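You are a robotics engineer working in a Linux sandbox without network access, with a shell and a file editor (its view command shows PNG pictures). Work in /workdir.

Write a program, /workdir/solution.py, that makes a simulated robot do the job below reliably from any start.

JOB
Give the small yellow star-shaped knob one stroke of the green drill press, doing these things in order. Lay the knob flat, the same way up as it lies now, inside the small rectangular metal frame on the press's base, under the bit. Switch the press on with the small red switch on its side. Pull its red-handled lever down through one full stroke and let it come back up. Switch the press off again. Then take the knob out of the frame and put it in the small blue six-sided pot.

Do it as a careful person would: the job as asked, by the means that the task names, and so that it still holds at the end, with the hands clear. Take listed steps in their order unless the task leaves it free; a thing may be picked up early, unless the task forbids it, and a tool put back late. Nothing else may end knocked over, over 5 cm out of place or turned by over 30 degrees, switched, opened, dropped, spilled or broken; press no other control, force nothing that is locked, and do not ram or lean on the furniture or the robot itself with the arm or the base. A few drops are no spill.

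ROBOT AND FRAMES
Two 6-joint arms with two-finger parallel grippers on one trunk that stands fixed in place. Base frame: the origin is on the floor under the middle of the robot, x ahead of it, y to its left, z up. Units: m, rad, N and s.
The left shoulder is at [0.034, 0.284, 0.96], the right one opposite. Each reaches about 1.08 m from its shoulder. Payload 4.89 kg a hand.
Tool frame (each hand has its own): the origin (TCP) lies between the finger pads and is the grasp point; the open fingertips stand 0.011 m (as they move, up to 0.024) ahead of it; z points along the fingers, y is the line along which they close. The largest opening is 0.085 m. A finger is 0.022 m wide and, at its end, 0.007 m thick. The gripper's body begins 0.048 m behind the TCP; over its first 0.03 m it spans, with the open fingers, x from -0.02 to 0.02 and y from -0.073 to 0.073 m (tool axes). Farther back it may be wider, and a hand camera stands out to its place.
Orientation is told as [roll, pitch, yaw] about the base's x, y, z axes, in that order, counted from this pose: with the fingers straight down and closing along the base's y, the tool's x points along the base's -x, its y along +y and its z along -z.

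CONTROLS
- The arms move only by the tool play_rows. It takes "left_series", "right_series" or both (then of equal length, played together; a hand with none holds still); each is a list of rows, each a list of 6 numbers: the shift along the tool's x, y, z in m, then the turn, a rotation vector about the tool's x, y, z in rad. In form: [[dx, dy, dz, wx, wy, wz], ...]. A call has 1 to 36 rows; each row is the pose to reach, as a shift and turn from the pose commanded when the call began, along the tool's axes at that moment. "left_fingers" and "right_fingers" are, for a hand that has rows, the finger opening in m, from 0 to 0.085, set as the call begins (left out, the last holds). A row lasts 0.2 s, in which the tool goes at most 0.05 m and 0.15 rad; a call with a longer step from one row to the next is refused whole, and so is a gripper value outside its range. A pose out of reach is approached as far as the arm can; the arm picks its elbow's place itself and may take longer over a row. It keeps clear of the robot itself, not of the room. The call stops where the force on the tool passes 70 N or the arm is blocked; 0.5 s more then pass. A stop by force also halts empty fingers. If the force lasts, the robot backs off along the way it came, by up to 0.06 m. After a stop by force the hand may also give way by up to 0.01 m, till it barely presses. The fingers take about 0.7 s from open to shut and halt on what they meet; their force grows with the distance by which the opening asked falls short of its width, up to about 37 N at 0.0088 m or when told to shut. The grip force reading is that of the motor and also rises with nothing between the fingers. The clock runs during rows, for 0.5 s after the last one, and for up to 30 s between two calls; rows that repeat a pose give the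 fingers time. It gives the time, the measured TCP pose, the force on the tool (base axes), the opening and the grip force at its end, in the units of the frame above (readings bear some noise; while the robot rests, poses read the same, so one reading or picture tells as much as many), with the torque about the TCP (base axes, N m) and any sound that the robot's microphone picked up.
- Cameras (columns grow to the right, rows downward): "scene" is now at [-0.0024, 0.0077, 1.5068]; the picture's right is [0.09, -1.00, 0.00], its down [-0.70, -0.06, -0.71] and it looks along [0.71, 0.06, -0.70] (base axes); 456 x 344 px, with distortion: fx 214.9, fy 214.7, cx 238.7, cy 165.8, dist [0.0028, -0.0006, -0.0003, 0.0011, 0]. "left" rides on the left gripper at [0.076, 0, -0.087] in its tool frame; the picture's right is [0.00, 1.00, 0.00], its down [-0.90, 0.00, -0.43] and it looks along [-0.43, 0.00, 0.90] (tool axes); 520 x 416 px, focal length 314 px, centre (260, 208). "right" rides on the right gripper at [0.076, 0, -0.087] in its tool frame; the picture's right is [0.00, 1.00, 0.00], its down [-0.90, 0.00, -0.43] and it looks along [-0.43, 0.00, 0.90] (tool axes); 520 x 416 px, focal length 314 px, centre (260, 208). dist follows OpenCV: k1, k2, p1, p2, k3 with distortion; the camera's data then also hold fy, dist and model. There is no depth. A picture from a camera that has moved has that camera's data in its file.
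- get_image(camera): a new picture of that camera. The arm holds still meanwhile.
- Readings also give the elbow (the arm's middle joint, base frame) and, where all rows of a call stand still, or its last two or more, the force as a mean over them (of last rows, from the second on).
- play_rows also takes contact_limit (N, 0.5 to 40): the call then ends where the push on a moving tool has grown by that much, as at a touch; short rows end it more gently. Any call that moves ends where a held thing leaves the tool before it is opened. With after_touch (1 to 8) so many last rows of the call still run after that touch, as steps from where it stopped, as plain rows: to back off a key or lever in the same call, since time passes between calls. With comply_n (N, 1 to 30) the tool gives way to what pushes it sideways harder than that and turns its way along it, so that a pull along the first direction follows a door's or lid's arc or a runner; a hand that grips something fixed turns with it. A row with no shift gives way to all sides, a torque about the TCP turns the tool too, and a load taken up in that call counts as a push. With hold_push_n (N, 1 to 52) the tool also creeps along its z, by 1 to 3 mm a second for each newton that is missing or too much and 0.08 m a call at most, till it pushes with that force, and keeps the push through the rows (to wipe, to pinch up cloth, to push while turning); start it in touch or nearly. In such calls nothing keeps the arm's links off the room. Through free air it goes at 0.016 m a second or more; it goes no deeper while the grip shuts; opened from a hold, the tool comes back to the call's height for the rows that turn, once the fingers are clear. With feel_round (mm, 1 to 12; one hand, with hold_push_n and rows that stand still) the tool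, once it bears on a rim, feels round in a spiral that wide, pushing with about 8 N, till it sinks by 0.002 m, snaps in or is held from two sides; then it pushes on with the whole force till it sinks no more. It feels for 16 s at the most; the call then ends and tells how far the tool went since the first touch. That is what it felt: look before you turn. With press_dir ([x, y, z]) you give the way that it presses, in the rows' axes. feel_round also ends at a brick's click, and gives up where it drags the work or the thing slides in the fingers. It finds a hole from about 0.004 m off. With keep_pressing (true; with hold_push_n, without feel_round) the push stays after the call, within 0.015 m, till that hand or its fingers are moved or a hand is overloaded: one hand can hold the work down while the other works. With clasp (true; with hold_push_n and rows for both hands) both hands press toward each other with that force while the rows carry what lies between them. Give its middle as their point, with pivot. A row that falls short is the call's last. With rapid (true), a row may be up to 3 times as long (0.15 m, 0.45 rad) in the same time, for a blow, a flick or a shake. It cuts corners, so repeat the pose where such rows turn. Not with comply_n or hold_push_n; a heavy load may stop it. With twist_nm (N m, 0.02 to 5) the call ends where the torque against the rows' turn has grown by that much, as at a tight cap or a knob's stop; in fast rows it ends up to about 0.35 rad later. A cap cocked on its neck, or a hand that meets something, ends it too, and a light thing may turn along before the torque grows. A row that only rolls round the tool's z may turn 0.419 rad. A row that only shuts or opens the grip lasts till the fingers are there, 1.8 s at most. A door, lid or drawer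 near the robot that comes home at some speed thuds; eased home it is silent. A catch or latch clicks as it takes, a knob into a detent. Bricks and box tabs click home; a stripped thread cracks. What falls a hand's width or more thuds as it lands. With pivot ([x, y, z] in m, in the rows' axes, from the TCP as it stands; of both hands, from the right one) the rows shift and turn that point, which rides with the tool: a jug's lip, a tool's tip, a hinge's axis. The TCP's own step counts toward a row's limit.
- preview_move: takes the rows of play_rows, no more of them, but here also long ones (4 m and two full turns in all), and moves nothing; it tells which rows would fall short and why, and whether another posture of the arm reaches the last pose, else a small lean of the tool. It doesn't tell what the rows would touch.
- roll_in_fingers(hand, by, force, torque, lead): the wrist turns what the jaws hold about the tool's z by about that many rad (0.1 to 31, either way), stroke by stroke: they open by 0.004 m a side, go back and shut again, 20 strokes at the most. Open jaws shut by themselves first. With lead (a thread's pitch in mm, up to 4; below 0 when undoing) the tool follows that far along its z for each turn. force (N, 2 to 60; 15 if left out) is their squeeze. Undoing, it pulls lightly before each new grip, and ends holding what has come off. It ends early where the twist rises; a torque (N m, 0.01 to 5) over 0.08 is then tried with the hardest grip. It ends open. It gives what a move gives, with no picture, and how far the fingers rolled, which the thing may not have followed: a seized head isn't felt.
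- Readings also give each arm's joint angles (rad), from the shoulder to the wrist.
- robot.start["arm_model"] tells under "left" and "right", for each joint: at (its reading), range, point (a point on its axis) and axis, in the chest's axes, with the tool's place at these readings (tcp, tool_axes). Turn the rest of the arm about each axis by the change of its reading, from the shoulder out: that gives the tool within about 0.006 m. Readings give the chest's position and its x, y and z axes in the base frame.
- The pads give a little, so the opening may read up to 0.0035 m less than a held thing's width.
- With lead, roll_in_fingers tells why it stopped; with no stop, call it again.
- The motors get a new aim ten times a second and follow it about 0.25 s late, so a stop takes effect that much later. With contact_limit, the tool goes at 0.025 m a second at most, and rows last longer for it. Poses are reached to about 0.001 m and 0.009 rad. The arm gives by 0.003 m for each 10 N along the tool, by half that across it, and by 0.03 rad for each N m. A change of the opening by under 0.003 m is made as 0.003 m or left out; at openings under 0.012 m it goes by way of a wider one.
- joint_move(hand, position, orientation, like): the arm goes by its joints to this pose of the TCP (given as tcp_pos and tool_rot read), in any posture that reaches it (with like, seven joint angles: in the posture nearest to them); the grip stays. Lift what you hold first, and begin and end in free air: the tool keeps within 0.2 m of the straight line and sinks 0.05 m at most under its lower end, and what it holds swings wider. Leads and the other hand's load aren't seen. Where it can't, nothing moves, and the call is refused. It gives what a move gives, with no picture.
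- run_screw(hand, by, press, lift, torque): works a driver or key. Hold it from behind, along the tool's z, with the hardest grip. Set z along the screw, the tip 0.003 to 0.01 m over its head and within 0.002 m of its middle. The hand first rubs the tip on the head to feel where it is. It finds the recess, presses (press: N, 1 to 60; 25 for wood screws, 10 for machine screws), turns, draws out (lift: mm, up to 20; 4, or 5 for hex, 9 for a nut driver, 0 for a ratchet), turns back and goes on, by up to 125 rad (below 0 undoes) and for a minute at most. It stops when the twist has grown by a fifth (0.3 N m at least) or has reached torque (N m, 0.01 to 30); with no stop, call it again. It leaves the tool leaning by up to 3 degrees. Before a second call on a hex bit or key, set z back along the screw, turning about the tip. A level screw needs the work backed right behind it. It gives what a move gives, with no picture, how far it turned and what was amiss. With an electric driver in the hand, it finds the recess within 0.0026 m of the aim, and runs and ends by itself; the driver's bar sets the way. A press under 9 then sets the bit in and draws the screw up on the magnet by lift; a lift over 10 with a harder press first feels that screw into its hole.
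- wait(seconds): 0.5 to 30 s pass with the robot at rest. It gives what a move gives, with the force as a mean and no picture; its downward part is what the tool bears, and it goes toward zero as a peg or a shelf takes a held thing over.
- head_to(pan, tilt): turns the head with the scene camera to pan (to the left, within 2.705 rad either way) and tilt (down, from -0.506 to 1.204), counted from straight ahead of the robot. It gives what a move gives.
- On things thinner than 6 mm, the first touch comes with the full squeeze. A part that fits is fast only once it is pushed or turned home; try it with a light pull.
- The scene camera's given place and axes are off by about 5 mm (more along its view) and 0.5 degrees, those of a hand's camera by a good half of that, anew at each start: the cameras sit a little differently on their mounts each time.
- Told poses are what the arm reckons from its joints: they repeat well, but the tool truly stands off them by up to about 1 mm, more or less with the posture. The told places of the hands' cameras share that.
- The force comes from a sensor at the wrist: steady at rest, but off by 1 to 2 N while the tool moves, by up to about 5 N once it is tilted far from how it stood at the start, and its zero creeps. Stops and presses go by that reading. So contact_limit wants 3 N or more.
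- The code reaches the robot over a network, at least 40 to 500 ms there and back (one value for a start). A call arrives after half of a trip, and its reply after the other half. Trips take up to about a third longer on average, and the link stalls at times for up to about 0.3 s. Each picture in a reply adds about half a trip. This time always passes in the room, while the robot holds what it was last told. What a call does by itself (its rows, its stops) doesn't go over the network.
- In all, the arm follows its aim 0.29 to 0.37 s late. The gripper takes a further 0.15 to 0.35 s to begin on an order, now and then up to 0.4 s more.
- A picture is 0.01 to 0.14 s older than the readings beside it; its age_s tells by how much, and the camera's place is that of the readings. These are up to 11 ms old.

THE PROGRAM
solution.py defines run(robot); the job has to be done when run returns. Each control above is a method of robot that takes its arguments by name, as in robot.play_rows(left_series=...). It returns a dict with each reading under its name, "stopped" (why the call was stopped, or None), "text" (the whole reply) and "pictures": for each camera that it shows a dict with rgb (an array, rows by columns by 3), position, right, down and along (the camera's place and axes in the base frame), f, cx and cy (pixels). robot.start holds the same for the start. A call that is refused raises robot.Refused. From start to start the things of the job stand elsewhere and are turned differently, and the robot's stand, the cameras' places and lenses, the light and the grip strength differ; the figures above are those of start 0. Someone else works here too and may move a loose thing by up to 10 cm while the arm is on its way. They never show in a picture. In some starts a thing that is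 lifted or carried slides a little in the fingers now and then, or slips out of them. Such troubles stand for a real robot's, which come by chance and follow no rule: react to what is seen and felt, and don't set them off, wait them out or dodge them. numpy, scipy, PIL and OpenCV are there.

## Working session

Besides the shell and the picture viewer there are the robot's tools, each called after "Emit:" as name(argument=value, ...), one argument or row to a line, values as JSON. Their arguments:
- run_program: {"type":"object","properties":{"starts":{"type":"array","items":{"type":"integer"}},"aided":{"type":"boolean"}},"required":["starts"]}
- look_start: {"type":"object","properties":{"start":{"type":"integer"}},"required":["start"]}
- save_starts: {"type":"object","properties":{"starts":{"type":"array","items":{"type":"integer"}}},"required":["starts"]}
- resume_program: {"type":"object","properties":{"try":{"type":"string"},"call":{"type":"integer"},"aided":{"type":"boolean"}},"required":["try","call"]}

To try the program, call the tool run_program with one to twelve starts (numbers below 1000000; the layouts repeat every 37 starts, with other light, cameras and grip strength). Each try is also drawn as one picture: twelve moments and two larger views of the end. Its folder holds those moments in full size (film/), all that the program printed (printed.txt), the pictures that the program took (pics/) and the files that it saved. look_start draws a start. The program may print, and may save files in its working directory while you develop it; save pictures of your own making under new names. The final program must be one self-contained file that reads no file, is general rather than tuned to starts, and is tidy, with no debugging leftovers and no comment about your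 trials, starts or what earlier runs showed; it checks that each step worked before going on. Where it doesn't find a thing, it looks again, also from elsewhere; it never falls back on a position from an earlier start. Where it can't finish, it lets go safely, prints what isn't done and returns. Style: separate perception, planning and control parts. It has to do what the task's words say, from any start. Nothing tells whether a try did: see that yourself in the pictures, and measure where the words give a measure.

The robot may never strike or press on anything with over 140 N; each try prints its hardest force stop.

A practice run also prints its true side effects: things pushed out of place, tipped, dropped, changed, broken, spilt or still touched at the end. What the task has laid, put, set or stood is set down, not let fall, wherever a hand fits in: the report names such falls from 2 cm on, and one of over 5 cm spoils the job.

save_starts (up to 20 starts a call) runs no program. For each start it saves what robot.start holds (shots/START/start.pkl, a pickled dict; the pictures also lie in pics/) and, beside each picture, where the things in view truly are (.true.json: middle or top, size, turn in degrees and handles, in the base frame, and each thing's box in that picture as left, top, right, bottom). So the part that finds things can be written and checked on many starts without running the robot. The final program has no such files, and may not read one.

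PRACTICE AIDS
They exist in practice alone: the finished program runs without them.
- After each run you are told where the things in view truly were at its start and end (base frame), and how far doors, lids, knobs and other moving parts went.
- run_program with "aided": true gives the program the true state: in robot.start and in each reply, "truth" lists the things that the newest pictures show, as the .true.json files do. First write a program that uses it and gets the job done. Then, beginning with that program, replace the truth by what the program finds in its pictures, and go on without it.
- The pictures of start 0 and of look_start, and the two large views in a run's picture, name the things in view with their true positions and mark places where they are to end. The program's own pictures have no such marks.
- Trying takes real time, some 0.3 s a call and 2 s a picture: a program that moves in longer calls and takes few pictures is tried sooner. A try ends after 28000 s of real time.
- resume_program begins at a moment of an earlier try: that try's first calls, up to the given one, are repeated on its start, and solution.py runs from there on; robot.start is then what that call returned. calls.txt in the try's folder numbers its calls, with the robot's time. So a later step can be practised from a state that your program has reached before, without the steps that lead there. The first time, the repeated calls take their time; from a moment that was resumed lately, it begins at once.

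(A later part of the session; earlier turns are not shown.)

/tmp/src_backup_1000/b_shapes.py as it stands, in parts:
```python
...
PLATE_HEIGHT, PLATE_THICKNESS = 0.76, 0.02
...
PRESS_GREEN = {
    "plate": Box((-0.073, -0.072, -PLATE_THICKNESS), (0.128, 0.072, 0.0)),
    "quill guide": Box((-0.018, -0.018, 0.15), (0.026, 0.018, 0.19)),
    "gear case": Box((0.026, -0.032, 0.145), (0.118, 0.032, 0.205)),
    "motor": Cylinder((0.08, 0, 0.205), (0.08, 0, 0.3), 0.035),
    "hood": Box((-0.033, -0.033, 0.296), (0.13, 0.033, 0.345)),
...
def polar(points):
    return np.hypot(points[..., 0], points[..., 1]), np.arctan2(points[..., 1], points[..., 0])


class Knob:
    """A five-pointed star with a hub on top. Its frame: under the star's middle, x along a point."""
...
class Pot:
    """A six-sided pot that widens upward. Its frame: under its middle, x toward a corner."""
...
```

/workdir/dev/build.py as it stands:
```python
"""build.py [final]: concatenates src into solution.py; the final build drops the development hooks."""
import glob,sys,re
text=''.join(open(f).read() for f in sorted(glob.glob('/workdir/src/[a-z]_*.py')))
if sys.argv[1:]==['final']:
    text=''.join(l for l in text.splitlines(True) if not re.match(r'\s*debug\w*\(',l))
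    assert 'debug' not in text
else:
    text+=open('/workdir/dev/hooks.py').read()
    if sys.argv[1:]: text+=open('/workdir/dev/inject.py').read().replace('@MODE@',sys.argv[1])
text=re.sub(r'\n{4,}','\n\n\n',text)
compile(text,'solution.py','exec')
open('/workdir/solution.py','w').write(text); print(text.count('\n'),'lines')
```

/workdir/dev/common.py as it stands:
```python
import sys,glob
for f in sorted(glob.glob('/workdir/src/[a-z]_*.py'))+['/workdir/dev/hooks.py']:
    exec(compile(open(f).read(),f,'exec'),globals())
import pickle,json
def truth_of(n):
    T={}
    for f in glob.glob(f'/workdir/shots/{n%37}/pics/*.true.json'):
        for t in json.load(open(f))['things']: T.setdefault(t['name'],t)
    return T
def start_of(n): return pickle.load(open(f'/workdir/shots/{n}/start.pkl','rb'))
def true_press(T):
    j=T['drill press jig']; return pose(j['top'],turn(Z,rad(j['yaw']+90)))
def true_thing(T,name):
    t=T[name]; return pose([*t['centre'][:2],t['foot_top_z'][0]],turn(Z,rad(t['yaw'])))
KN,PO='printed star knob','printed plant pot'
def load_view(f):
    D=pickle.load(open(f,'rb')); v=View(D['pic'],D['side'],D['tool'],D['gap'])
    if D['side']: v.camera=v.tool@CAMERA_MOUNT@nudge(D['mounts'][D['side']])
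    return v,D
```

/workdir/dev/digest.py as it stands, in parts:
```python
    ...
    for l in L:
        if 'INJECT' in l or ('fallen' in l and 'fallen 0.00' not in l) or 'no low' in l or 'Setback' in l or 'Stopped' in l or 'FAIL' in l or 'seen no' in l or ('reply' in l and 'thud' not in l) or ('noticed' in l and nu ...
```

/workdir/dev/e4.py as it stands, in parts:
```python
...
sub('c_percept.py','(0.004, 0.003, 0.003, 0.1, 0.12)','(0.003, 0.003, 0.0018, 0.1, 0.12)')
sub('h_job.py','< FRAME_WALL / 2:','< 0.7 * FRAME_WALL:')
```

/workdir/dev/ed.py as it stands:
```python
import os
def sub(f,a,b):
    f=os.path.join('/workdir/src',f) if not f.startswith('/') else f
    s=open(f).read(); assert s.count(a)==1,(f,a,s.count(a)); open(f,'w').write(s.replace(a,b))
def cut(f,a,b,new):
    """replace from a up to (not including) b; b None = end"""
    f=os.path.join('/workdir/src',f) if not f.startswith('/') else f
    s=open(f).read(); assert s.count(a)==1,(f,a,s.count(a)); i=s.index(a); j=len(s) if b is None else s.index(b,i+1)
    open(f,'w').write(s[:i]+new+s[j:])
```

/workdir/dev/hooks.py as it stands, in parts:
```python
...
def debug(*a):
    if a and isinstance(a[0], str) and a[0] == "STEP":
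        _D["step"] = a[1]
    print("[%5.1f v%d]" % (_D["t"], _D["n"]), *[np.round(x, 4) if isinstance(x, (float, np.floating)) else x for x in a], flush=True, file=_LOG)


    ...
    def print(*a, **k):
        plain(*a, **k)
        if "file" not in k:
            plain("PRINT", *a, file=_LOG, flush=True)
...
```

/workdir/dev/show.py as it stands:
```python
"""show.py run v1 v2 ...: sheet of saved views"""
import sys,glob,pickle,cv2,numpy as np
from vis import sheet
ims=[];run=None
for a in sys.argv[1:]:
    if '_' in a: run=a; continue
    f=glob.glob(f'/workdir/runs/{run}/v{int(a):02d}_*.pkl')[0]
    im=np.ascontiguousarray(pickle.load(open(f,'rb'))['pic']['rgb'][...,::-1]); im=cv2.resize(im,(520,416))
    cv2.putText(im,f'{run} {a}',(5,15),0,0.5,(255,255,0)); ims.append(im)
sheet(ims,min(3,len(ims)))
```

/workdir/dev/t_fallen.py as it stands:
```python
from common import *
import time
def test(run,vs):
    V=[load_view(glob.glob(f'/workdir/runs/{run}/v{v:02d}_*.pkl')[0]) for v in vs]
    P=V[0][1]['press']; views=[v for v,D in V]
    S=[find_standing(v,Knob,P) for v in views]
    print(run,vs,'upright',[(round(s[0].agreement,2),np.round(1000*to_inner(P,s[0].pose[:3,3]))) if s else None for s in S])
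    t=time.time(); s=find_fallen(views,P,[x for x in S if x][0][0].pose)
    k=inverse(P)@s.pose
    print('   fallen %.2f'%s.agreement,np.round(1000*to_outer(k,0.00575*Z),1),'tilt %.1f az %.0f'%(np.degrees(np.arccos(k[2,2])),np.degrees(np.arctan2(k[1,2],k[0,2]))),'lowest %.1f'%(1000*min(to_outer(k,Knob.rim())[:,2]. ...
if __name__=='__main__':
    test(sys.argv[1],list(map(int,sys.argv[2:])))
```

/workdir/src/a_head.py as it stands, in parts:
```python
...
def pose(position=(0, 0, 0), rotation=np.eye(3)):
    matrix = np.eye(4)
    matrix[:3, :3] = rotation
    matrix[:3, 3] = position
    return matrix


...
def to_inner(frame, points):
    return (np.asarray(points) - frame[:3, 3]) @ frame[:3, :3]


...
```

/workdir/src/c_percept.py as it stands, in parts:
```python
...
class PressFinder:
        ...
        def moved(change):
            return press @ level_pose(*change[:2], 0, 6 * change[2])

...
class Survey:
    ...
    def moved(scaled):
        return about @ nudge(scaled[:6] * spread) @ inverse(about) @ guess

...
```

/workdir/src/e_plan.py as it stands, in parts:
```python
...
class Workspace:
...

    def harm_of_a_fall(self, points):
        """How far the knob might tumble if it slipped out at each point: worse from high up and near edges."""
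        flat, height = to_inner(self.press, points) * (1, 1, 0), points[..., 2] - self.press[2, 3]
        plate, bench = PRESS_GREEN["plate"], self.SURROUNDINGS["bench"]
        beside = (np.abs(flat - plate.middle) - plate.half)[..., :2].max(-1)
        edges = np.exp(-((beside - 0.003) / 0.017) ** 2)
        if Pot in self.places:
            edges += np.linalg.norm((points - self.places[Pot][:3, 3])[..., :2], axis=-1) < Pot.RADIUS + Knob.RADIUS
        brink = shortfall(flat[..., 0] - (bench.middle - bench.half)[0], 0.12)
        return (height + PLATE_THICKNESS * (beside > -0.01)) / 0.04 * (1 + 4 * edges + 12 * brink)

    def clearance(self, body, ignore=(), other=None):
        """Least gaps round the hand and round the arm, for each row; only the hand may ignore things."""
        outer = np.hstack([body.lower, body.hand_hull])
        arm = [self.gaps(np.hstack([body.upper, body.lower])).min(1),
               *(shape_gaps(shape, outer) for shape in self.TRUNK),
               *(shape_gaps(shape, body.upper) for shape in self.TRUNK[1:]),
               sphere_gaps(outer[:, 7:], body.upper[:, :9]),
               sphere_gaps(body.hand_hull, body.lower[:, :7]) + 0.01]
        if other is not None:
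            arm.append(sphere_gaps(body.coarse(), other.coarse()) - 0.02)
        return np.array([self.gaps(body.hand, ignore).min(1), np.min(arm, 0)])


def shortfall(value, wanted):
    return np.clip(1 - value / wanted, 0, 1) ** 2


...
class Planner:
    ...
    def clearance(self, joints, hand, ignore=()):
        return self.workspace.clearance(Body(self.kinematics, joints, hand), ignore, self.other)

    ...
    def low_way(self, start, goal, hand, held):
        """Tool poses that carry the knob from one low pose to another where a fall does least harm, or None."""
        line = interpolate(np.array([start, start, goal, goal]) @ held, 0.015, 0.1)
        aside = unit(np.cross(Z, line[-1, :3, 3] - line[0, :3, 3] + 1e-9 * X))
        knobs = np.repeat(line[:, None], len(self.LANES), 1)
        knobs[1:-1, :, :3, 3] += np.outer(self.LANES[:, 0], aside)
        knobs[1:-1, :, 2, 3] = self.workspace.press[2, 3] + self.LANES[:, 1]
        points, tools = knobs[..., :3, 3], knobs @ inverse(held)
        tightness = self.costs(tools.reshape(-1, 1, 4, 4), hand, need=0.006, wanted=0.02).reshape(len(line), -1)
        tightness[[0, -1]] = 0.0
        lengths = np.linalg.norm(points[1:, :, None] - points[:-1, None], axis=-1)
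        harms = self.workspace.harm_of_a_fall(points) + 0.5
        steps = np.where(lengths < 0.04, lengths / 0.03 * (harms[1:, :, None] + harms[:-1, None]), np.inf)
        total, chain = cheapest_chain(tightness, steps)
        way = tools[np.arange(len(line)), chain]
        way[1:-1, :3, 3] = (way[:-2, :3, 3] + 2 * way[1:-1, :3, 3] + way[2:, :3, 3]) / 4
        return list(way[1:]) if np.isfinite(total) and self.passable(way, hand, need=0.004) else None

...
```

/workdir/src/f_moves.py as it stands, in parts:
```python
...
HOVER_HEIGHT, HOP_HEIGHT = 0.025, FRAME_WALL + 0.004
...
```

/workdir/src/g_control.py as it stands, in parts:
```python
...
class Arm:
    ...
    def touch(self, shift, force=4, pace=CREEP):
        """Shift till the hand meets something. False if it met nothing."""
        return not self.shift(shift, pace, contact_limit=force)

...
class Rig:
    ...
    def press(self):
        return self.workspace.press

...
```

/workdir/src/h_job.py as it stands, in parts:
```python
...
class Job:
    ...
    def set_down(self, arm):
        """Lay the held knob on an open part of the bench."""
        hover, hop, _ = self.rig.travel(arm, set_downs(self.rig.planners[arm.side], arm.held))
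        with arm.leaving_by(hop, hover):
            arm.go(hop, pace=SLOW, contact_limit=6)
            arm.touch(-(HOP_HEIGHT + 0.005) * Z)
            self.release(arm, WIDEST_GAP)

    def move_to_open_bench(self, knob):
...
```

```bash
cd /workdir/dev && python - <<'EOF'
from ed import *
sub('e_plan.py','harms = self.workspace.harm_of_a_fall(points) + 0.5','harms = self.workspace.harm_of_a_fall(points) + 1.0')
EOF
export OMP_NUM_THREADS=1; python - <<'EOF'
from t_fallen import *
for vs in ([24,25],[27,28],[31,32],[46,47],[24,25,28]):
    V=[load_view(glob.glob(f'/workdir/runs/018_start9016/v{v:02d}_*.pkl')[0])[0] for v in vs]
    print(np.degrees(np.arccos(V[0].camera[:3,2]@V[1].camera[:3,2]))); test('018_start9016',vs)
EOF
python show.py 018_start9016 24 25 27 28
```

```text
39.59562725987801
018_start9016 [24, 25] upright [(np.float64(0.48), array([-77.,  95., -20.])), (np.float64(0.66), array([-74.,  98., -19.]))]
   fallen 0.91 [-76.4  94.5  -2.3] tilt 133.4 az 49 lowest -20.6 6.3s
0.10355769557775306
018_start9016 [27, 28] upright [(np.float64(0.74), array([-74.,  98., -19.])), (np.float64(0.7), array([-74.,  98., -19.]))]
   fallen 0.00 [-74.3  98.4 -13.2] tilt 0.0 az 152 lowest -19.0 0.0s
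34.451647467183086
018_start9016 [31, 32] upright [(np.float64(0.44), array([-74.,  93., -20.])), (np.float64(0.68), array([-75.,  98., -19.]))]
   fallen 0.89 [-76.4  94.7  -2.5] tilt 134.3 az 47 lowest -20.5 6.3s
1.7075472925031877e-06
018_start9016 [46, 47] upright [(np.float64(0.72), array([-74.,  98., -19.])), (np.float64(0.71), array([-74.,  98., -19.]))]
   fallen 0.00 [-74.2  98.  -13.3] tilt 0.0 az 150 lowest -19.1 0.0s
39.59562725987801
018_start9016 [24, 25, 28] upright [(np.float64(0.48), array([-77.,  95., -20.])), (np.float64(0.66), array([-74.,  98., -19.])), (np.float64(0.7), array([-74.,  98., -19.]))]
   fallen 0.91 [-76.4  94.7  -2.3] tilt 134.2 az 52 lowest -20.5 9.4s
```

View /workdir/dev/m.png

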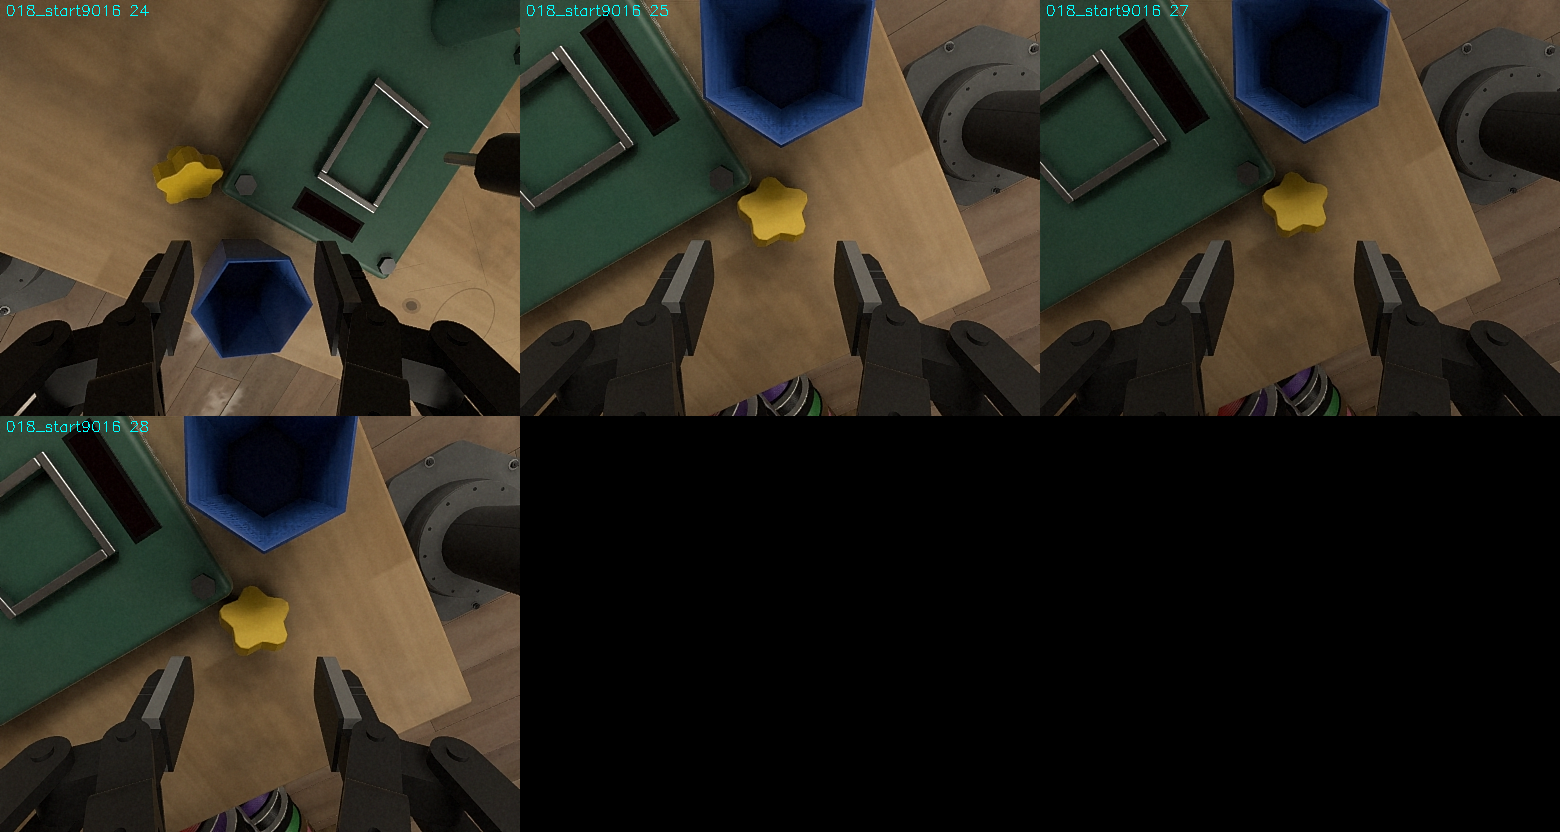

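```bash
cd /workdir/dev && python - <<'EOF'
from ed import *
cut('e_plan.py','    def harm_of_a_fall(self, points):','    def clearance(self, body','''    def carrying_risk(self, points):
        """How risky it is to have the knob's foot at each point.

        If it slips out, it tumbles farther from high up and near edges. Low near the pot, it may meet that
        if it has been moved.
        """
        flat, height = to_inner(self.press, points) * (1, 1, 0), points[..., 2] - self.press[2, 3]
        plate, bench = PRESS_GREEN["plate"], self.SURROUNDINGS["bench"]
        beside = (np.abs(flat - plate.middle) - plate.half)[..., :2].max(-1)
        fall = height + PLATE_THICKNESS * (beside > -0.01)
        to_pot = np.inf
        if Pot in self.places:
            to_pot = polar(points - self.places[Pot][:3, 3])[0] - Pot.RADIUS - Knob.RADIUS
        edges = np.exp(-((beside - 0.003) / 0.017) ** 2) + (to_pot < 0)
        brink = shortfall(flat[..., 0] - (bench.middle - bench.half)[0], 0.12)
        exposed = (beside > 0) & (fall < Pot.HEIGHT + 0.01) & (to_pot < 0.1)
        return fall / 0.04 * (1 + 4 * edges + 12 * brink) + 2.5 * exposed

''')
sub('e_plan.py','harms = self.workspace.harm_of_a_fall(points) + 1.0','risks = self.workspace.carrying_risk(points) + 1.0')
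sub('e_plan.py','(harms[1:, :, None] + harms[:-1, None])','(risks[1:, :, None] + risks[:-1, None])')
sub('e_plan.py','from one low pose to another where a fall does least harm, or None."""','from one low pose to another at the least risk, or None."""')
sub('/workdir/dev/t_carry.py','harm_of_a_fall','carrying_risk')
EOF
export OMP_NUM_THREADS=1; (python t_carry.py c1.png 0 1 3 4 6 8 9 10 11 14 16 19 23 25 27 > c1.txt &  python t_carry.py c2.png 2 5 7 12 15 17 18 20 21 24 26 28 29 32 34 > c2.txt; wait); cat c1.txt c2.txt | grep -c low0; grep TRANS c1.txt c2.txt; python -c "
import cv2,numpy as np
a=cv2.imread('c1.png');b=cv2.imread('c2.png')
f=lambda a:np.vstack([a[i*330+0:i*330+300] for i in range(3)])
cv2.imwrite('m.png',cv2.resize(np.vstack([f(a),f(b)]),None,fx=0.75,fy=0.75,interpolation=cv2.INTER_AREA))"
```

```text
29
c1.txt: 8 r seat  low3    0/42  20/42 zmax  25 xmin  -53 tilt  0 len 181 harm  0.30 | r pot TRANSIT zmax  54 xmin -108 tilt  9 len  65 harm  0.76 1.2s
```

View /workdir/dev/m.png

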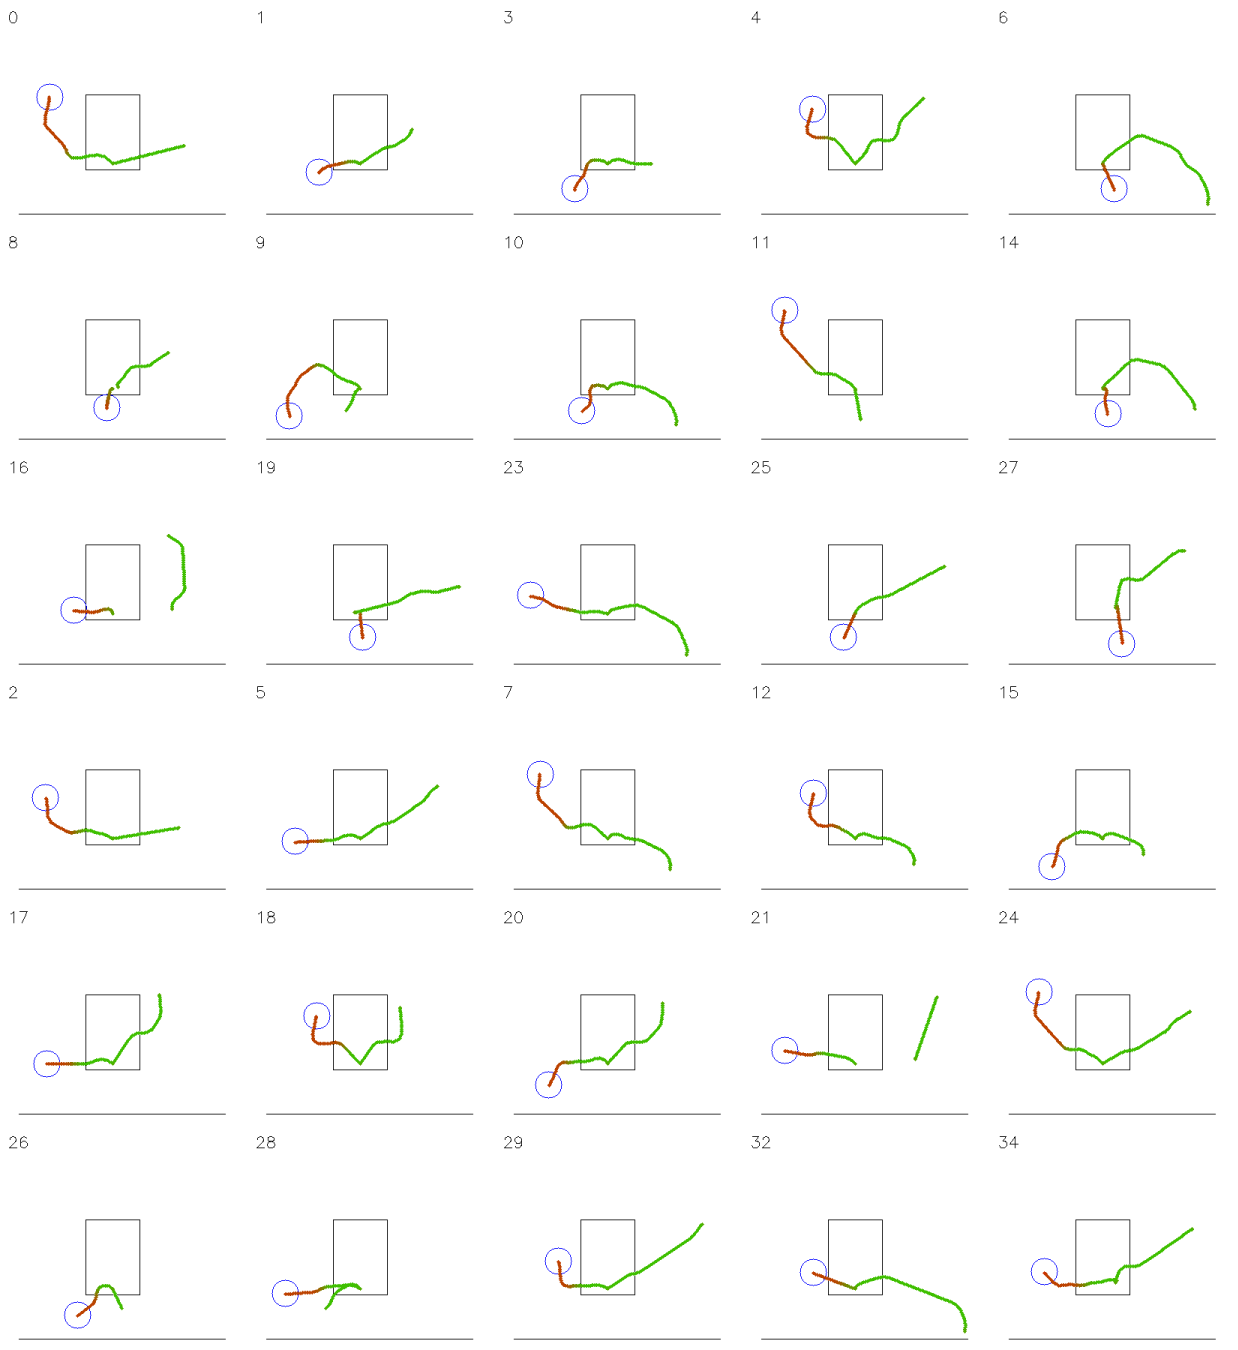

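```bash
cd /workdir/dev && python - <<'EOF'
from ed import *
sub('h_job.py','''            arm.touch(-(HOP_HEIGHT + 0.005) * Z)
''','''            arm.touch(-(HOP_HEIGHT + 0.005) * Z)
            debug("set down", np.degrees(np.arccos(min(1, (arm.pose @ arm.held)[2, 2]))), arm.pose[2, 3] - hop[2, 3] + HOP_HEIGHT)
''')
sub('/workdir/dev/digest.py',"or 'no low' in l","or 'no low' in l or 'set down' in l")
EOF
cd /workdir && python dev/build.py drop
```

```text
2164 lines
```

Emit:
run_program(
  starts=[9020,9022,9024,9026,9029,9031,9034,9036],
)

```text
start 9020: the program ran to its end; ended at 293 s after 112 calls; force stops 0; side effects: none; picture: runs/019_start9020/film.png
truly, at the start (base frame, m): printed star knob middle [0.815, -0.02, 0.752], turned 103.0 degrees; drill press jig top [0.541, 0.074, 0.76], turned -45.0 degrees; drill press power switch middle [0.572, 0.159, 0.935], slid to 0.0 (shut 0.0, open 0.014); drill press lever middle [0.569, 0.033, 1.029], turned to -0.0 degrees (shut 0.0, open 78.0); printed plant pot middle [0.461, 0.178, 0.768], turned 111.0 degrees; drill press ram middle [0.542, 0.075, 0.943], slid to -0.0 (shut 0.0, open 0.055); drill press chuck middle [0.541, 0.074, 0.861], turned to 0.0 degrees (shut 0.0, open 360.0)
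truly, at the end (base frame, m): printed star knob middle [0.46, 0.178, 0.756], turned 132.0 degrees; drill press jig top [0.541, 0.074, 0.76], turned -45.0 degrees; drill press power switch middle [0.572, 0.159, 0.935], slid to -0.0 (shut 0.0, open 0.014); drill press lever middle [0.569, 0.033, 1.029], turned to -0.0 degrees (shut 0.0, open 78.0); printed plant pot middle [0.46, 0.178, 0.768], turned 111.0 degrees; red model car front wheels middle [0.259, 0.8, 0.913], turned to -0.0 degrees (shut 0.0, open 360.0); model car middle [0.248, 0.841, 0.928], turned 105.0 degrees; filament spool middle [0.209, 0.893, 0.71], turned -83.0 degrees; filament spool middle [0.266, 0.836, 0.71], turned 43.0 degrees; filament spool middle [0.14, 0.962, 0.71], turned -39.0 degrees
truly, parts that move: drill press power switch slides from 0 (shut) to 14 (open) mm: 0 at the start, 0 to 14 on the way, -0 at the end; drill press lever turns from 0 (shut) to 78 (open) degrees: -0 at the start, -0 to 76.5 on the way, -0 at the end; drill press ram slides from 0 (shut) to 55 (open) mm: -0 at the start, -0 to 53.4 on the way, -0 at the end; drill press chuck turns from 0 (shut) to 360 (open) degrees: 0 at the start, 0 to 144140 on the way, 144140 at the end; red model car front wheels turns from 0 (shut) to 360 (open) degrees: -0 at the start, -0 to -0 on the way, -0 at the end; red model car rear wheels turns from 0 (shut) to 360 (open) degrees: -0 at the start, -0 to -0 on the way, -0 at the end; blue model car rear wheels turns from 0 (shut) to 360 (open) degrees: -0 at the start, -0 to -0 on the way, -0 at the end; blue model car front wheels turns from 0 (shut) to 360 (open) degrees: -0 at the start, -0 to -0 on the way, -0 at the end
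Setback: the knob slipped out of the fingers.
Setback: the knob slipped out of the fingers.
The job is done.

start 9022: the program ran to its end; ended at 305 s after 111 calls; force stops 0; side effects: none; picture: runs/019_start9022/film.png
truly, at the start (base frame, m): printed star knob middle [0.973, -0.092, 0.752], turned 162.0 degrees; drill press jig top [0.753, 0.074, 0.76], turned -45.0 degrees; drill press power switch middle [0.784, 0.159, 0.935], slid to 0.0 (shut 0.0, open 0.014); drill press lever middle [0.781, 0.033, 1.029], turned to -0.0 degrees (shut 0.0, open 78.0); printed plant pot middle [0.669, 0.256, 0.768], turned 42.0 degrees; drill press ram middle [0.754, 0.075, 0.943], slid to -0.0 (shut 0.0, open 0.055)
truly, at the end (base frame, m): printed star knob middle [0.669, 0.256, 0.756], turned -136.0 degrees; drill press jig top [0.753, 0.074, 0.76], turned -45.0 degrees; drill press power switch middle [0.784, 0.159, 0.935], slid to -0.0 (shut 0.0, open 0.014); drill press lever middle [0.781, 0.033, 1.029], turned to -0.0 degrees (shut 0.0, open 78.0); printed plant pot middle [0.669, 0.256, 0.768], turned 42.0 degrees; filament spool middle [0.352, 0.962, 0.71], turned -39.0 degrees
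truly, parts that move: drill press power switch slides from 0 (shut) to 14 (open) mm: 0 at the start, 0 to 14 on the way, -0 at the end; drill press lever turns from 0 (shut) to 78 (open) degrees: -0 at the start, -0 to 76.6 on the way, -0 at the end; drill press ram slides from 0 (shut) to 55 (open) mm: -0 at the start, -0 to 53.5 on the way, -0 at the end; red model car rear wheels turns from 0 (shut) to 360 (open) degrees: -0 at the start, -0 to -0 on the way, -0 at the end; red model car front wheels turns from 0 (shut) to 360 (open) degrees: -0 at the start, -0 to -0 on the way, -0 at the end; drill press chuck turns from 0 (shut) to 360 (open) degrees: 0 at the start, 0 to 153308 on the way, 153308 at the end; disc sander disc turns from 0 (shut) to 360 (open) degrees: 0 at the start, 0 to 0 on the way, 0 at the end; blue model car front wheels turns from 0 (shut) to 360 (open) degrees: -0 at the start, -0 to -0 on the way, -0 at the end
Setback: the knob slipped out of the fingers.
Setback: the knob slipped out of the fingers.
The job is done.

start 9024: the program ran to its end; ended at 337 s after 125 calls; force stops 0; side effects: none; picture: runs/019_start9024/film.png
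truly, at the start (base frame, m): printed star knob middle [0.821, -0.083, 0.752], turned 43.0 degrees; drill press jig top [0.682, 0.074, 0.76], turned -45.0 degrees; drill press power switch middle [0.713, 0.159, 0.935], slid to 0.0 (shut 0.0, open 0.014); drill press lever middle [0.711, 0.033, 1.029], turned to -0.0 degrees (shut 0.0, open 78.0); printed plant pot middle [0.601, 0.256, 0.768], turned 180.0 degrees
truly, at the end (base frame, m): printed star knob middle [0.601, 0.256, 0.756], turned 36.0 degrees; drill press jig top [0.682, 0.074, 0.76], turned -45.0 degrees; drill press power switch middle [0.713, 0.159, 0.935], slid to -0.0 (shut 0.0, open 0.014); drill press lever middle [0.711, 0.033, 1.029], turned to -0.0 degrees (shut 0.0, open 78.0); printed plant pot middle [0.601, 0.255, 0.768], turned -180.0 degrees; filament spool middle [0.282, 0.962, 0.71], turned -39.0 degrees; filament spool middle [0.351, 0.893, 0.71], turned -83.0 degrees
truly, parts that move: drill press power switch slides from 0 (shut) to 14 (open) mm: 0 at the start, 0 to 14 on the way, -0 at the end; drill press lever turns from 0 (shut) to 78 (open) degrees: -0 at the start, -0 to 76.6 on the way, -0 at the end; red model car rear wheels turns from 0 (shut) to 360 (open) degrees: -0 at the start, -0 to -0 on the way, -0 at the end; red model car front wheels turns from 0 (shut) to 360 (open) degrees: -0 at the start, -0 to -0 on the way, -0 at the end; drill press ram slides from 0 (shut) to 55 (open) mm: -0 at the start, -0 to 53.5 on the way, -0 at the end; drill press chuck turns from 0 (shut) to 360 (open) degrees: 0 at the start, 0 to 156442 on the way, 156442 at the end; disc sander disc turns from 0 (shut) to 360 (open) degrees: 0 at the start, 0 to 0 on the way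, 0 at the end; blue model car front wheels turns from 0 (shut) to 360 (open) degrees: -0 at the start, -0 to -0 on the way, -0 at the end
Setback: the knob slipped out of the fingers.
Setback: the knob slipped out of the fingers.
Setback: the knob slipped out of the fingers.
The job is done.

start 9026: the program ran to its end; ended at 344 s after 118 calls; force stops 0; side effects: none; picture: runs/019_start9026/film.png
truly, at the start (base frame, m): printed star knob middle [0.705, -0.163, 0.752], turned 1.0 degrees; drill press jig top [0.635, -0.03, 0.76], turned -90.0 degrees; drill press lever middle [0.626, -0.079, 1.029], turned to -0.0 degrees (shut 0.0, open 78.0); printed plant pot middle [0.618, 0.105, 0.768], turned -22.0 degrees; drill press ram middle [0.637, -0.03, 0.943], slid to -0.0 (shut 0.0, open 0.055)
truly, at the end (base frame, m): printed star knob middle [0.617, 0.105, 0.756], turned -21.0 degrees; drill press jig top [0.635, -0.03, 0.76], turned -90.0 degrees; drill press power switch middle [0.717, 0.009, 0.935], slid to -0.0 (shut 0.0, open 0.014); drill press lever middle [0.626, -0.079, 1.029], turned to -0.0 degrees (shut 0.0, open 78.0); printed plant pot middle [0.617, 0.105, 0.768], turned -26.0 degrees
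truly, parts that move: drill press lever turns from 0 (shut) to 78 (open) degrees: -0 at the start, -0 to 76.5 on the way, -0 at the end; drill press ram slides from 0 (shut) to 55 (open) mm: -0 at the start, -0 to 53.4 on the way, -0 at the end; drill press chuck turns from 0 (shut) to 360 (open) degrees: 0 at the start, 0 to 171937 on the way, 171937 at the end; disc sander disc turns from 0 (shut) to 360 (open) degrees: 0 at the start, 0 to 0 on the way, 0 at the end; drill press power switch slides from 0 (shut) to 14 (open) mm: 0 at the start, 0 to 14 on the way, -0 at the end
Setback: the knob slipped out of the fingers.
Setback: the knob slipped out of the fingers.
The job is done.

start 9029: the program ran to its end; ended at 287 s after 108 calls; force stops 0; side effects: none; picture: runs/019_start9029/film.png
truly, at the start (base frame, m): printed star knob middle [0.735, -0.218, 0.752], turned -156.0 degrees; drill press jig top [0.685, -0.08, 0.76], turned -90.0 degrees; drill press lever middle [0.676, -0.129, 1.029], turned to -0.0 degrees (shut 0.0, open 78.0); printed plant pot middle [0.606, 0.03, 0.768], turned -178.0 degrees; drill press ram middle [0.687, -0.08, 0.943], slid to -0.0 (shut 0.0, open 0.055); drill press chuck middle [0.685, -0.08, 0.861], turned to 0.0 degrees (shut 0.0, open 360.0)
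truly, at the end (base frame, m): printed star knob middle [0.606, 0.03, 0.756], turned -144.0 degrees; drill press jig top [0.685, -0.08, 0.76], turned -90.0 degrees; drill press power switch middle [0.767, -0.041, 0.935], slid to -0.0 (shut 0.0, open 0.014); drill press lever middle [0.676, -0.129, 1.029], turned to -0.0 degrees (shut 0.0, open 78.0); printed plant pot middle [0.606, 0.03, 0.768], turned -178.0 degrees
truly, parts that move: drill press lever turns from 0 (shut) to 78 (open) degrees: -0 at the start, -0 to 76.4 on the way, -0 at the end; drill press ram slides from 0 (shut) to 55 (open) mm: -0 at the start, -0 to 53.3 on the way, -0 at the end; drill press chuck turns from 0 (shut) to 360 (open) degrees: 0 at the start, 0 to 150464 on the way, 150464 at the end; disc sander disc turns from 0 (shut) to 360 (open) degrees: 0 at the start, 0 to 0 on the way, 0 at the end; drill press power switch slides from 0 (shut) to 14 (open) mm: 0 at the start, 0 to 14 on the way, -0 at the end
Setback: the knob slipped out of the fingers.
Setback: the knob slipped out of the fingers.
The job is done.

start 9031: the program ran to its end; ended at 224 s after 91 calls; force stops 0; side effects: none; picture: runs/019_start9031/film.png
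truly, at the start (base frame, m): printed star knob middle [0.728, -0.034, 0.752], turned 104.0 degrees; drill press jig top [0.682, 0.074, 0.76], turned -45.0 degrees; drill press power switch middle [0.713, 0.159, 0.935], slid to 0.0 (shut 0.0, open 0.014); drill press lever middle [0.711, 0.033, 1.029], turned to -0.0 degrees (shut 0.0, open 78.0); printed plant pot middle [0.533, 0.048, 0.768], turned 163.0 degrees
truly, at the end (base frame, m): printed star knob middle [0.533, 0.048, 0.756], turned 68.0 degrees; drill press jig top [0.682, 0.074, 0.76], turned -45.0 degrees; drill press power switch middle [0.713, 0.159, 0.935], slid to -0.0 (shut 0.0, open 0.014); drill press lever middle [0.711, 0.033, 1.029], turned to -0.0 degrees (shut 0.0, open 78.0); printed plant pot middle [0.534, 0.048, 0.768], turned 163.0 degrees; filament spool middle [0.282, 0.962, 0.71], turned -39.0 degrees
truly, parts that move: drill press power switch slides from 0 (shut) to 14 (open) mm: 0 at the start, 0 to 14 on the way, -0 at the end; drill press lever turns from 0 (shut) to 78 (open) degrees: -0 at the start, -0 to 76.6 on the way, -0 at the end; red model car front wheels turns from 0 (shut) to 360 (open) degrees: -0 at the start, -0 to -0 on the way, -0 at the end; drill press ram slides from 0 (shut) to 55 (open) mm: -0 at the start, -0 to 53.5 on the way, -0 at the end; drill press chuck turns from 0 (shut) to 360 (open) degrees: 0 at the start, 0 to 141205 on the way, 141205 at the end; disc sander disc turns from 0 (shut) to 360 (open) degrees: 0 at the start, 0 to 0 on the way, 0 at the end; red model car rear wheels turns from 0 (shut) to 360 (open) degrees: -0 at the start, -0 to -0 on the way, -0 at the end
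Setback: the knob slipped out of the fingers.
Setback: the knob slipped out of the fingers.
The job is done.

start 9034: the program ran to its end; ended at 358 s after 131 calls; force stops 0; side effects: none; picture: runs/019_start9034/film.png
truly, at the start (base frame, m): printed star knob middle [0.811, -0.265, 0.752], turned -149.0 degrees; drill press jig top [0.718, 0.039, 0.76], turned -45.0 degrees; drill press power switch middle [0.748, 0.124, 0.935], slid to 0.0 (shut 0.0, open 0.014); drill press lever middle [0.746, -0.002, 1.029], turned to -0.0 degrees (shut 0.0, open 78.0); printed plant pot middle [0.653, -0.071, 0.768], turned 102.0 degrees
truly, at the end (base frame, m): printed star knob middle [0.654, -0.071, 0.756], turned 38.0 degrees; drill press jig top [0.718, 0.039, 0.76], turned -45.0 degrees; drill press power switch middle [0.748, 0.124, 0.935], slid to -0.0 (shut 0.0, open 0.014); drill press lever middle [0.746, -0.002, 1.029], turned to -0.0 degrees (shut 0.0, open 78.0); printed plant pot middle [0.653, -0.071, 0.768], turned 102.0 degrees; filament spool middle [0.317, 0.926, 0.71], turned -39.0 degrees
truly, parts that move: drill press power switch slides from 0 (shut) to 14 (open) mm: 0 at the start, 0 to 14 on the way, -0 at the end; drill press lever turns from 0 (shut) to 78 (open) degrees: -0 at the start, -0 to 76.5 on the way, -0 at the end; red model car rear wheels turns from 0 (shut) to 360 (open) degrees: -0 at the start, -0 to -0 on the way, -0 at the end; red model car front wheels turns from 0 (shut) to 360 (open) degrees: -0 at the start, -0 to -0 on the way, -0 at the end; drill press ram slides from 0 (shut) to 55 (open) mm: -0 at the start, -0 to 53.4 on the way, -0 at the end; drill press chuck turns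 from 0 (shut) to 360 (open) degrees: 0 at the start, 0 to 160457 on the way, 160457 at the end; disc sander disc turns from 0 (shut) to 360 (open) degrees: 0 at the start, 0 to 0 on the way, 0 at the end; disc sander power switch slides from 0 (shut) to 14 (open) mm: 0 at the start, 0 to 0 on the way, 0 at the end
Setback: the knob slipped out of the fingers.
Setback: the knob slipped out of the fingers.
The job is done.

start 9036: the program ran to its end; ended at 363 s after 114 calls; force stops 0; side effects: none; picture: runs/019_start9036/film.png
truly, at the start (base frame, m): printed star knob middle [0.59, -0.178, 0.752], turned 19.0 degrees; drill press jig top [0.535, -0.03, 0.76], turned -90.0 degrees; drill press power switch middle [0.617, 0.009, 0.935], slid to 0.0 (shut 0.0, open 0.014); drill press lever middle [0.526, -0.079, 1.029], turned to -0.0 degrees (shut 0.0, open 78.0); printed plant pot middle [0.429, -0.015, 0.768], turned 172.0 degrees; drill press ram middle [0.537, -0.03, 0.943], slid to -0.0 (shut 0.0, open 0.055); drill press chuck middle [0.535, -0.03, 0.861], turned to 0.0 degrees (shut 0.0, open 360.0)
truly, at the end (base frame, m): printed star knob middle [0.536, -0.176, 0.752], turned -52.0 degrees; drill press jig top [0.535, -0.03, 0.76], turned -90.0 degrees; drill press power switch middle [0.617, 0.009, 0.935], slid to 0.0 (shut 0.0, open 0.014); drill press lever middle [0.526, -0.079, 1.029], turned to -0.0 degrees (shut 0.0, open 78.0); printed plant pot middle [0.429, -0.015, 0.768], turned 172.0 degrees; failed print middle [0.42, -0.75, 0.75], turned -90.0 degrees
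truly, parts that move: drill press power switch slides from 0 (shut) to 14 (open) mm: 0 at the start, 0 to 0 on the way, 0 at the end; drill press lever turns from 0 (shut) to 78 (open) degrees: -0 at the start, -0 to -0 on the way, -0 at the end; drill press ram slides from 0 (shut) to 55 (open) mm: -0 at the start, -0 to -0 on the way, -0 at the end; drill press chuck turns from 0 (shut) to 360 (open) degrees: 0 at the start, 0 to 0 on the way, 0 at the end; disc sander disc turns from 0 (shut) to 360 (open) degrees: 0 at the start, 0 to 0 on the way, 0 at the end
Setback: the knob slipped out of the fingers.
Setback: the fingers didn't get hold of the knob.
Setback: the fingers didn't get hold of the knob.
Setback: the fingers didn't get hold of the knob.
Setback: the fingers didn't get hold of the knob.
Setback: the fingers didn't get hold of the knob.
Setback: the fingers didn't get hold of the knob.
Setback: the fingers didn't get hold of the knob.
Setback: the fingers didn't get hold of the knob.
Stopped, because it didn't work in several attempts. Not done: lay the knob in the frame; switch the press on; pull the lever; switch the press off; put the knob in the pot; move the hands clear.
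```

```bash
cd /workdir && python dev/digest.py 019 | cut -c1-200 | grep -v "slipped out"; sed -n 7,45p runs/019_start9036/log.txt | cut -c1-220
```

```text
019_start9020 | k0err 0.3 | K 0.94 0.93 0.96 0.18 0.94 0.91 0.93 0.90 0.94 | P 0.97 0.99 0.99 | seat -11.5,-0.9 -11.2,1.7 | hand 0.98/0.4/0 0.95/0.9/-1 | still 0.94/0.4/1.00 0.96/0.5/1.00 0.84/2.0/1.0
      [ 42.9 v7] INJECT drop at 0.0545 [ 0.1056 -0.2408  0.0181]
      [ 57.2 v9] fallen 0.93 [ 109.2 -239.1  -19.3] tilt 1.2 az 87 under -19.6
      [224.6 v22] INJECT drop at 0.3797 [-0.0424  0.045   0.0177]
      [245.3 v26] fallen 0.92 [-39.   45.2  -0. ] tilt 2.7 az 67 under -0.7
019_start9022 | k0err 1.9 | K 0.93 0.83 0.89 0.91 0.80 0.72 0.85 | P 0.99 0.99 0.99 | seat -11.2,-0.5 -10.6,1.3 | hand 0.92/1.6/1 0.86/0.8/-1 | still 0.91/0.5/1.00 0.83/1.1/1.00 0.82/0.9/0.99 0.90/0.6
      [ 46.6 v7] INJECT drop at 0.9604 [-0.0552 -0.0036  0.0195]
      [ 64.6 v9] fallen 0.81 [-55.8  -4.6   0.7] tilt 0.9 az 97 under 0.5
      [231.9 v22] INJECT drop at 0.1014 [-0.0479  0.0139  0.0183]
      [253.2 v25] fallen 0.78 [-45.2  12.8   3.6] tilt 8.7 az 170 under 1.3
019_start9024 | k0err 1.1 | K 0.96 0.91 0.97 0.73 0.75 0.88 0.88 0.75 0.91 | P 0.97 0.98 0.98 | seat -10.9,-1.6 -10.5,-0.3 | hand 0.93/1.1/-1 0.93/1.6/3 0.91/2.1/-0 | still 0.97/0.7/1.00 0.97/0.4/1.00
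      [ 43.0 v7] INJECT drop at 0.4577 [-0.0395 -0.1259  0.0183]
      [ 56.6 v9] fallen 0.94 [ -39.7 -125.4  -19.4] tilt 1.5 az 8 under -19.8
      [ 80.9 v11]    reply right stopped in row 11 (right hand): the held thing left the tool; the commanded pose is now the measured one [] gap 0.0000
      [ 89.4 v13] fallen 0.83 [47.1 -4.9  3.1] tilt 8.7 az -7 under 1.1
      [261.5 v26] INJECT drop at 0.069 [-0.0478  0.011   0.0185]
      [283.1 v29] fallen 0.78 [-62.8  12.9  -0.1] tilt 1.2 az -172 under -0.5
019_start9026 | k0err 1.7 | K 0.95 0.88 0.95 0.82 0.80 0.81 0.83 0.70 | P 0.98 0.98 0.98 | seat -10.8,-1.4 -11.1,-0.9 | hand 0.87/0.6/1 0.86/2.0/-2 | still 0.97/0.2/1.00 0.81/1.5/0.98 0.75/0.8/1.00 0.
      [ 49.8 v7] INJECT drop at 0.2397 [ 0.0285 -0.1181  0.0181]
      [ 64.0 v9] fallen 0.89 [  33.7 -104.3  -20.2] tilt 0.9 az 89 under -20.4
      [255.6 v22] INJECT drop at 0.0726 [-0.0522  0.0123  0.0184]
      [284.8 v26] fallen 0.78 [-48.5   6.5   2.8] tilt 12.6 az 157 under -0.3
019_start9029 | k0err 1.5 | K 0.95 0.94 0.96 0.92 0.74 0.93 0.89 | P 0.96 0.95 0.96 | seat -10.5,0.1 -10.0,1.3 -25.5,20.1 | hand 0.94/1.1/-2 0.95/0.9/0 | still 0.96/0.4/1.00 0.95/0.6/1.00 0.75/0.6/1.0
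      [ 41.9 v7] INJECT drop at 0.249 [ 0.0103 -0.1213  0.0178]
      [ 55.1 v9] fallen 0.95 [   9.  -114.6  -19.5] tilt 3.3 az -32 under -20.2
      [222.7 v22] INJECT drop at 0.186 [-0.0349  0.0197  0.0191]
      [240.8 v25] fallen 0.92 [-30.3  19.8   5.8] tilt 0.7 az 102 under 5.7
019_start9031 | k0err 0.8 | K 0.94 0.93 0.96 0.91 0.88 | P 0.99 0.99 | seat -11.4,-0.8 -11.4,-0.4 | hand 0.88/0.5/0 | still 0.95/0.8/1.00 0.93/0.4/1.00 0.89/0.3/1.00 | land 1
      [ 39.4 v7] INJECT drop at 0.1122 [-0.0566 -0.102   0.0182]
      [ 52.2 v9] fallen 0.93 [ -60.4 -105.   -20.1] tilt 2.0 az 20 under -20.6
      [208.4 v22] INJECT drop at 0.9055 [-0.1215  0.0863  0.0538]
019_start9034 | k0err 2.5 | K 0.93 0.92 0.96 0.91 0.80 0.33 0.39 0.48 0.96 0.96 | P 0.98 0.99 0.98 0.99 | seat -11.4,-0.8 -11.0,-0.4 -14.9,0.4 -10.2,-9.4 | hand 0.93/1.0/-0 0.91/0.3/-0 | still 0.97/0.
      [ 44.8 v7] INJECT drop at 0.3937 [-0.0234 -0.2104  0.0177]
      [ 54.9 v9] fallen 0.93 [ -24.7 -209.7  -19.3] tilt 1.3 az 62 under -19.6
      [227.5 v22] INJECT drop at 0.434 [-0.0783 -0.0115  0.0545]
      [253.0 v25] fallen 0.47 [-6.3  8.  17. ] tilt 119.1 az 126 under -2.2
      [264.2 v26] fallen 0.90 [-8.2  5.4 18.7] tilt 89.1 az -180 under -1.2
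      [298.2 v27] set down 0.1685 -0.0004
      [313.9 v30] fallen 0.90 [ -32.2 -158.5  -19.8] tilt 0.6 az 85 under -19.9
019_start9036 | k0err 2.3 | K 0.95 0.90 0.85 0.92 0.86 0.90 0.91 0.86 0.90 0.92 0.85 0.90 0.91 0.86 0.90 0.92 0.87 0.91 0.91 0.87 0.88 0.92 0.85 0.90 | P  | seat  | hand  | still 0.96/1.1/1.00 0.63/1.
      [ 48.8 v7] INJECT drop at 0.532 [ 0.0028 -0.084   0.0182]
      [ 63.4 v9] fallen 0.77 [   1.8 -146.1   -8. ] tilt 5.3 az -37 under -9.4
      PRINT Setback: the fingers didn't get hold of the knob.
      [ 98.6 v13] fallen 0.88 [   2.3 -146.5   -7.2] tilt 1.4 az 37 under -7.6
      PRINT Setback: the fingers didn't get hold of the knob.
      [138.1 v17] fallen 0.84 [   2.3 -146.2   -7.5] tilt 4.4 az -13 under -8.5
      PRINT Setback: the fingers didn't get hold of the knob.
      [177.0 v21] fallen 0.87 [   2.3 -146.5   -7.3] tilt 3.2 az 16 under -8.1
      PRINT Setback: the fingers didn't get hold of the knob.
      [215.6 v25] fallen 0.85 [   2.5 -146.4   -7.3] tilt 2.7 az 30 under -8.0
      PRINT Setback: the fingers didn't get hold of the knob.
      [254.7 v29] fallen 0.83 [   2.6 -146.6   -7. ] tilt 1.8 az 50 under -7.4
      PRINT Setback: the fingers didn't get hold of the knob.
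      [293.0 v33] fallen 0.84 [   2.3 -146.3   -7.2] tilt 3.0 az 12 under -8.0
      PRINT Setback: the fingers didn't get hold of the knob.
      [330.8 v37] fallen 0.84 [   2.6 -146.5   -7.4] tilt 1.4 az 39 under -7.8
      PRINT Setback: the fingers didn't get hold of the knob.
      PRINT Stopped, because it didn't work in several attempts. Not done: lay the knob in the frame; switch the press on; pull the lever; switch the press off; put the knob in
[ 26.6 v5] survey 4 mount [-0.3  0.7 -0.6  2.8  2.3  1.2] press [ 0.5332 -0.0295  0.7601] -0.02 
[ 32.2 v6] seen knob 0.95 [  57.2 -147.4  -19.9] 19.2
[ 32.2 v6] pick right 0.0763 0.1461
[ 36.4 v7] still there knob 0.9571 0.0011 1.0
[ 43.4 v7] gripped 0.0159
[ 48.8 v7] INJECT drop at 0.532 [ 0.0028 -0.084   0.0182]
PRINT Setback: the knob slipped out of the fingers.
[ 57.3 v8] seen knob 0.90 [   4.9 -152.   -18.9] 20.5
[ 57.3 v8] fallen 0.00 [   4.9 -152.   -18.9] tilt 0.0 az 138 under -18.9
[ 63.4 v9] seen knob 0.85 [   6.4 -140.   -18.3] 19.6
[ 63.4 v9] fallen 0.77 [   1.8 -146.1   -8. ] tilt 5.3 az -37 under -9.4
[ 63.4 v9] pick right 0.0763 0.1461
[ 74.2 v10] still there knob 0.6298 0.0012 0.979
[ 80.8 v10] gripped 0.0
PRINT Setback: the fingers didn't get hold of the knob.
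[ 88.8 v11] seen knob 0.92 [   5.7 -145.3  -18.9] 19.8
[ 88.8 v11] fallen 0.00 [   5.7 -145.3  -18.9] tilt 0.0 az -36 under -18.9
[ 92.8 v12] seen knob 0.86 [   6.2 -139.9  -18.6] 19.5
[ 92.8 v12] fallen 0.00 [   6.2 -139.9  -18.6] tilt 0.0 az -111 under -18.6
[ 98.6 v13] seen knob 0.90 [   4.7 -150.7  -18.6] 19.9
[ 98.6 v13] fallen 0.88 [   2.3 -146.5   -7.2] tilt 1.4 az 37 under -7.6
[ 98.6 v13] pick right 0.0763 0.1461
[113.6 v14] still there knob 0.7046 0.001 0.9738
[120.2 v14] gripped 0.0
PRINT Setback: the fingers didn't get hold of the knob.
[128.2 v15] seen knob 0.91 [   5.7 -145.8  -18.8] 19.8
[128.2 v15] fallen 0.00 [   5.7 -145.8  -18.8] tilt 0.0 az -54 under -18.8
[132.2 v16] seen knob 0.86 [   6.5 -139.8  -18.6] 19.6
[132.2 v16] fallen 0.00 [   6.5 -139.8  -18.6] tilt 0.0 az -110 under -18.6
[138.1 v17] seen knob 0.90 [   4.9 -150.5  -19.2] 20.1
[138.1 v17] fallen 0.84 [   2.3 -146.2   -7.5] tilt 4.4 az -13 under -8.5
[138.1 v17] pick right 0.0763 0.1461
[152.9 v18] still there knob 0.6597 0.0017 0.9738
[159.5 v18] gripped 0.0
PRINT Setback: the fingers didn't get hold of the knob.
[167.3 v19] seen knob 0.92 [   5.7 -145.5  -18.9] 19.7
[167.3 v19] fallen 0.00 [   5.7 -145.5  -18.9] tilt 0.0 az -59 under -18.9
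[171.2 v20] seen knob 0.85 [   6.3 -139.9  -18.6] 19.5
[171.2 v20] fallen 0.00 [   6.3 -139.9  -18.6] tilt 0.0 az -125 under -18.6
```

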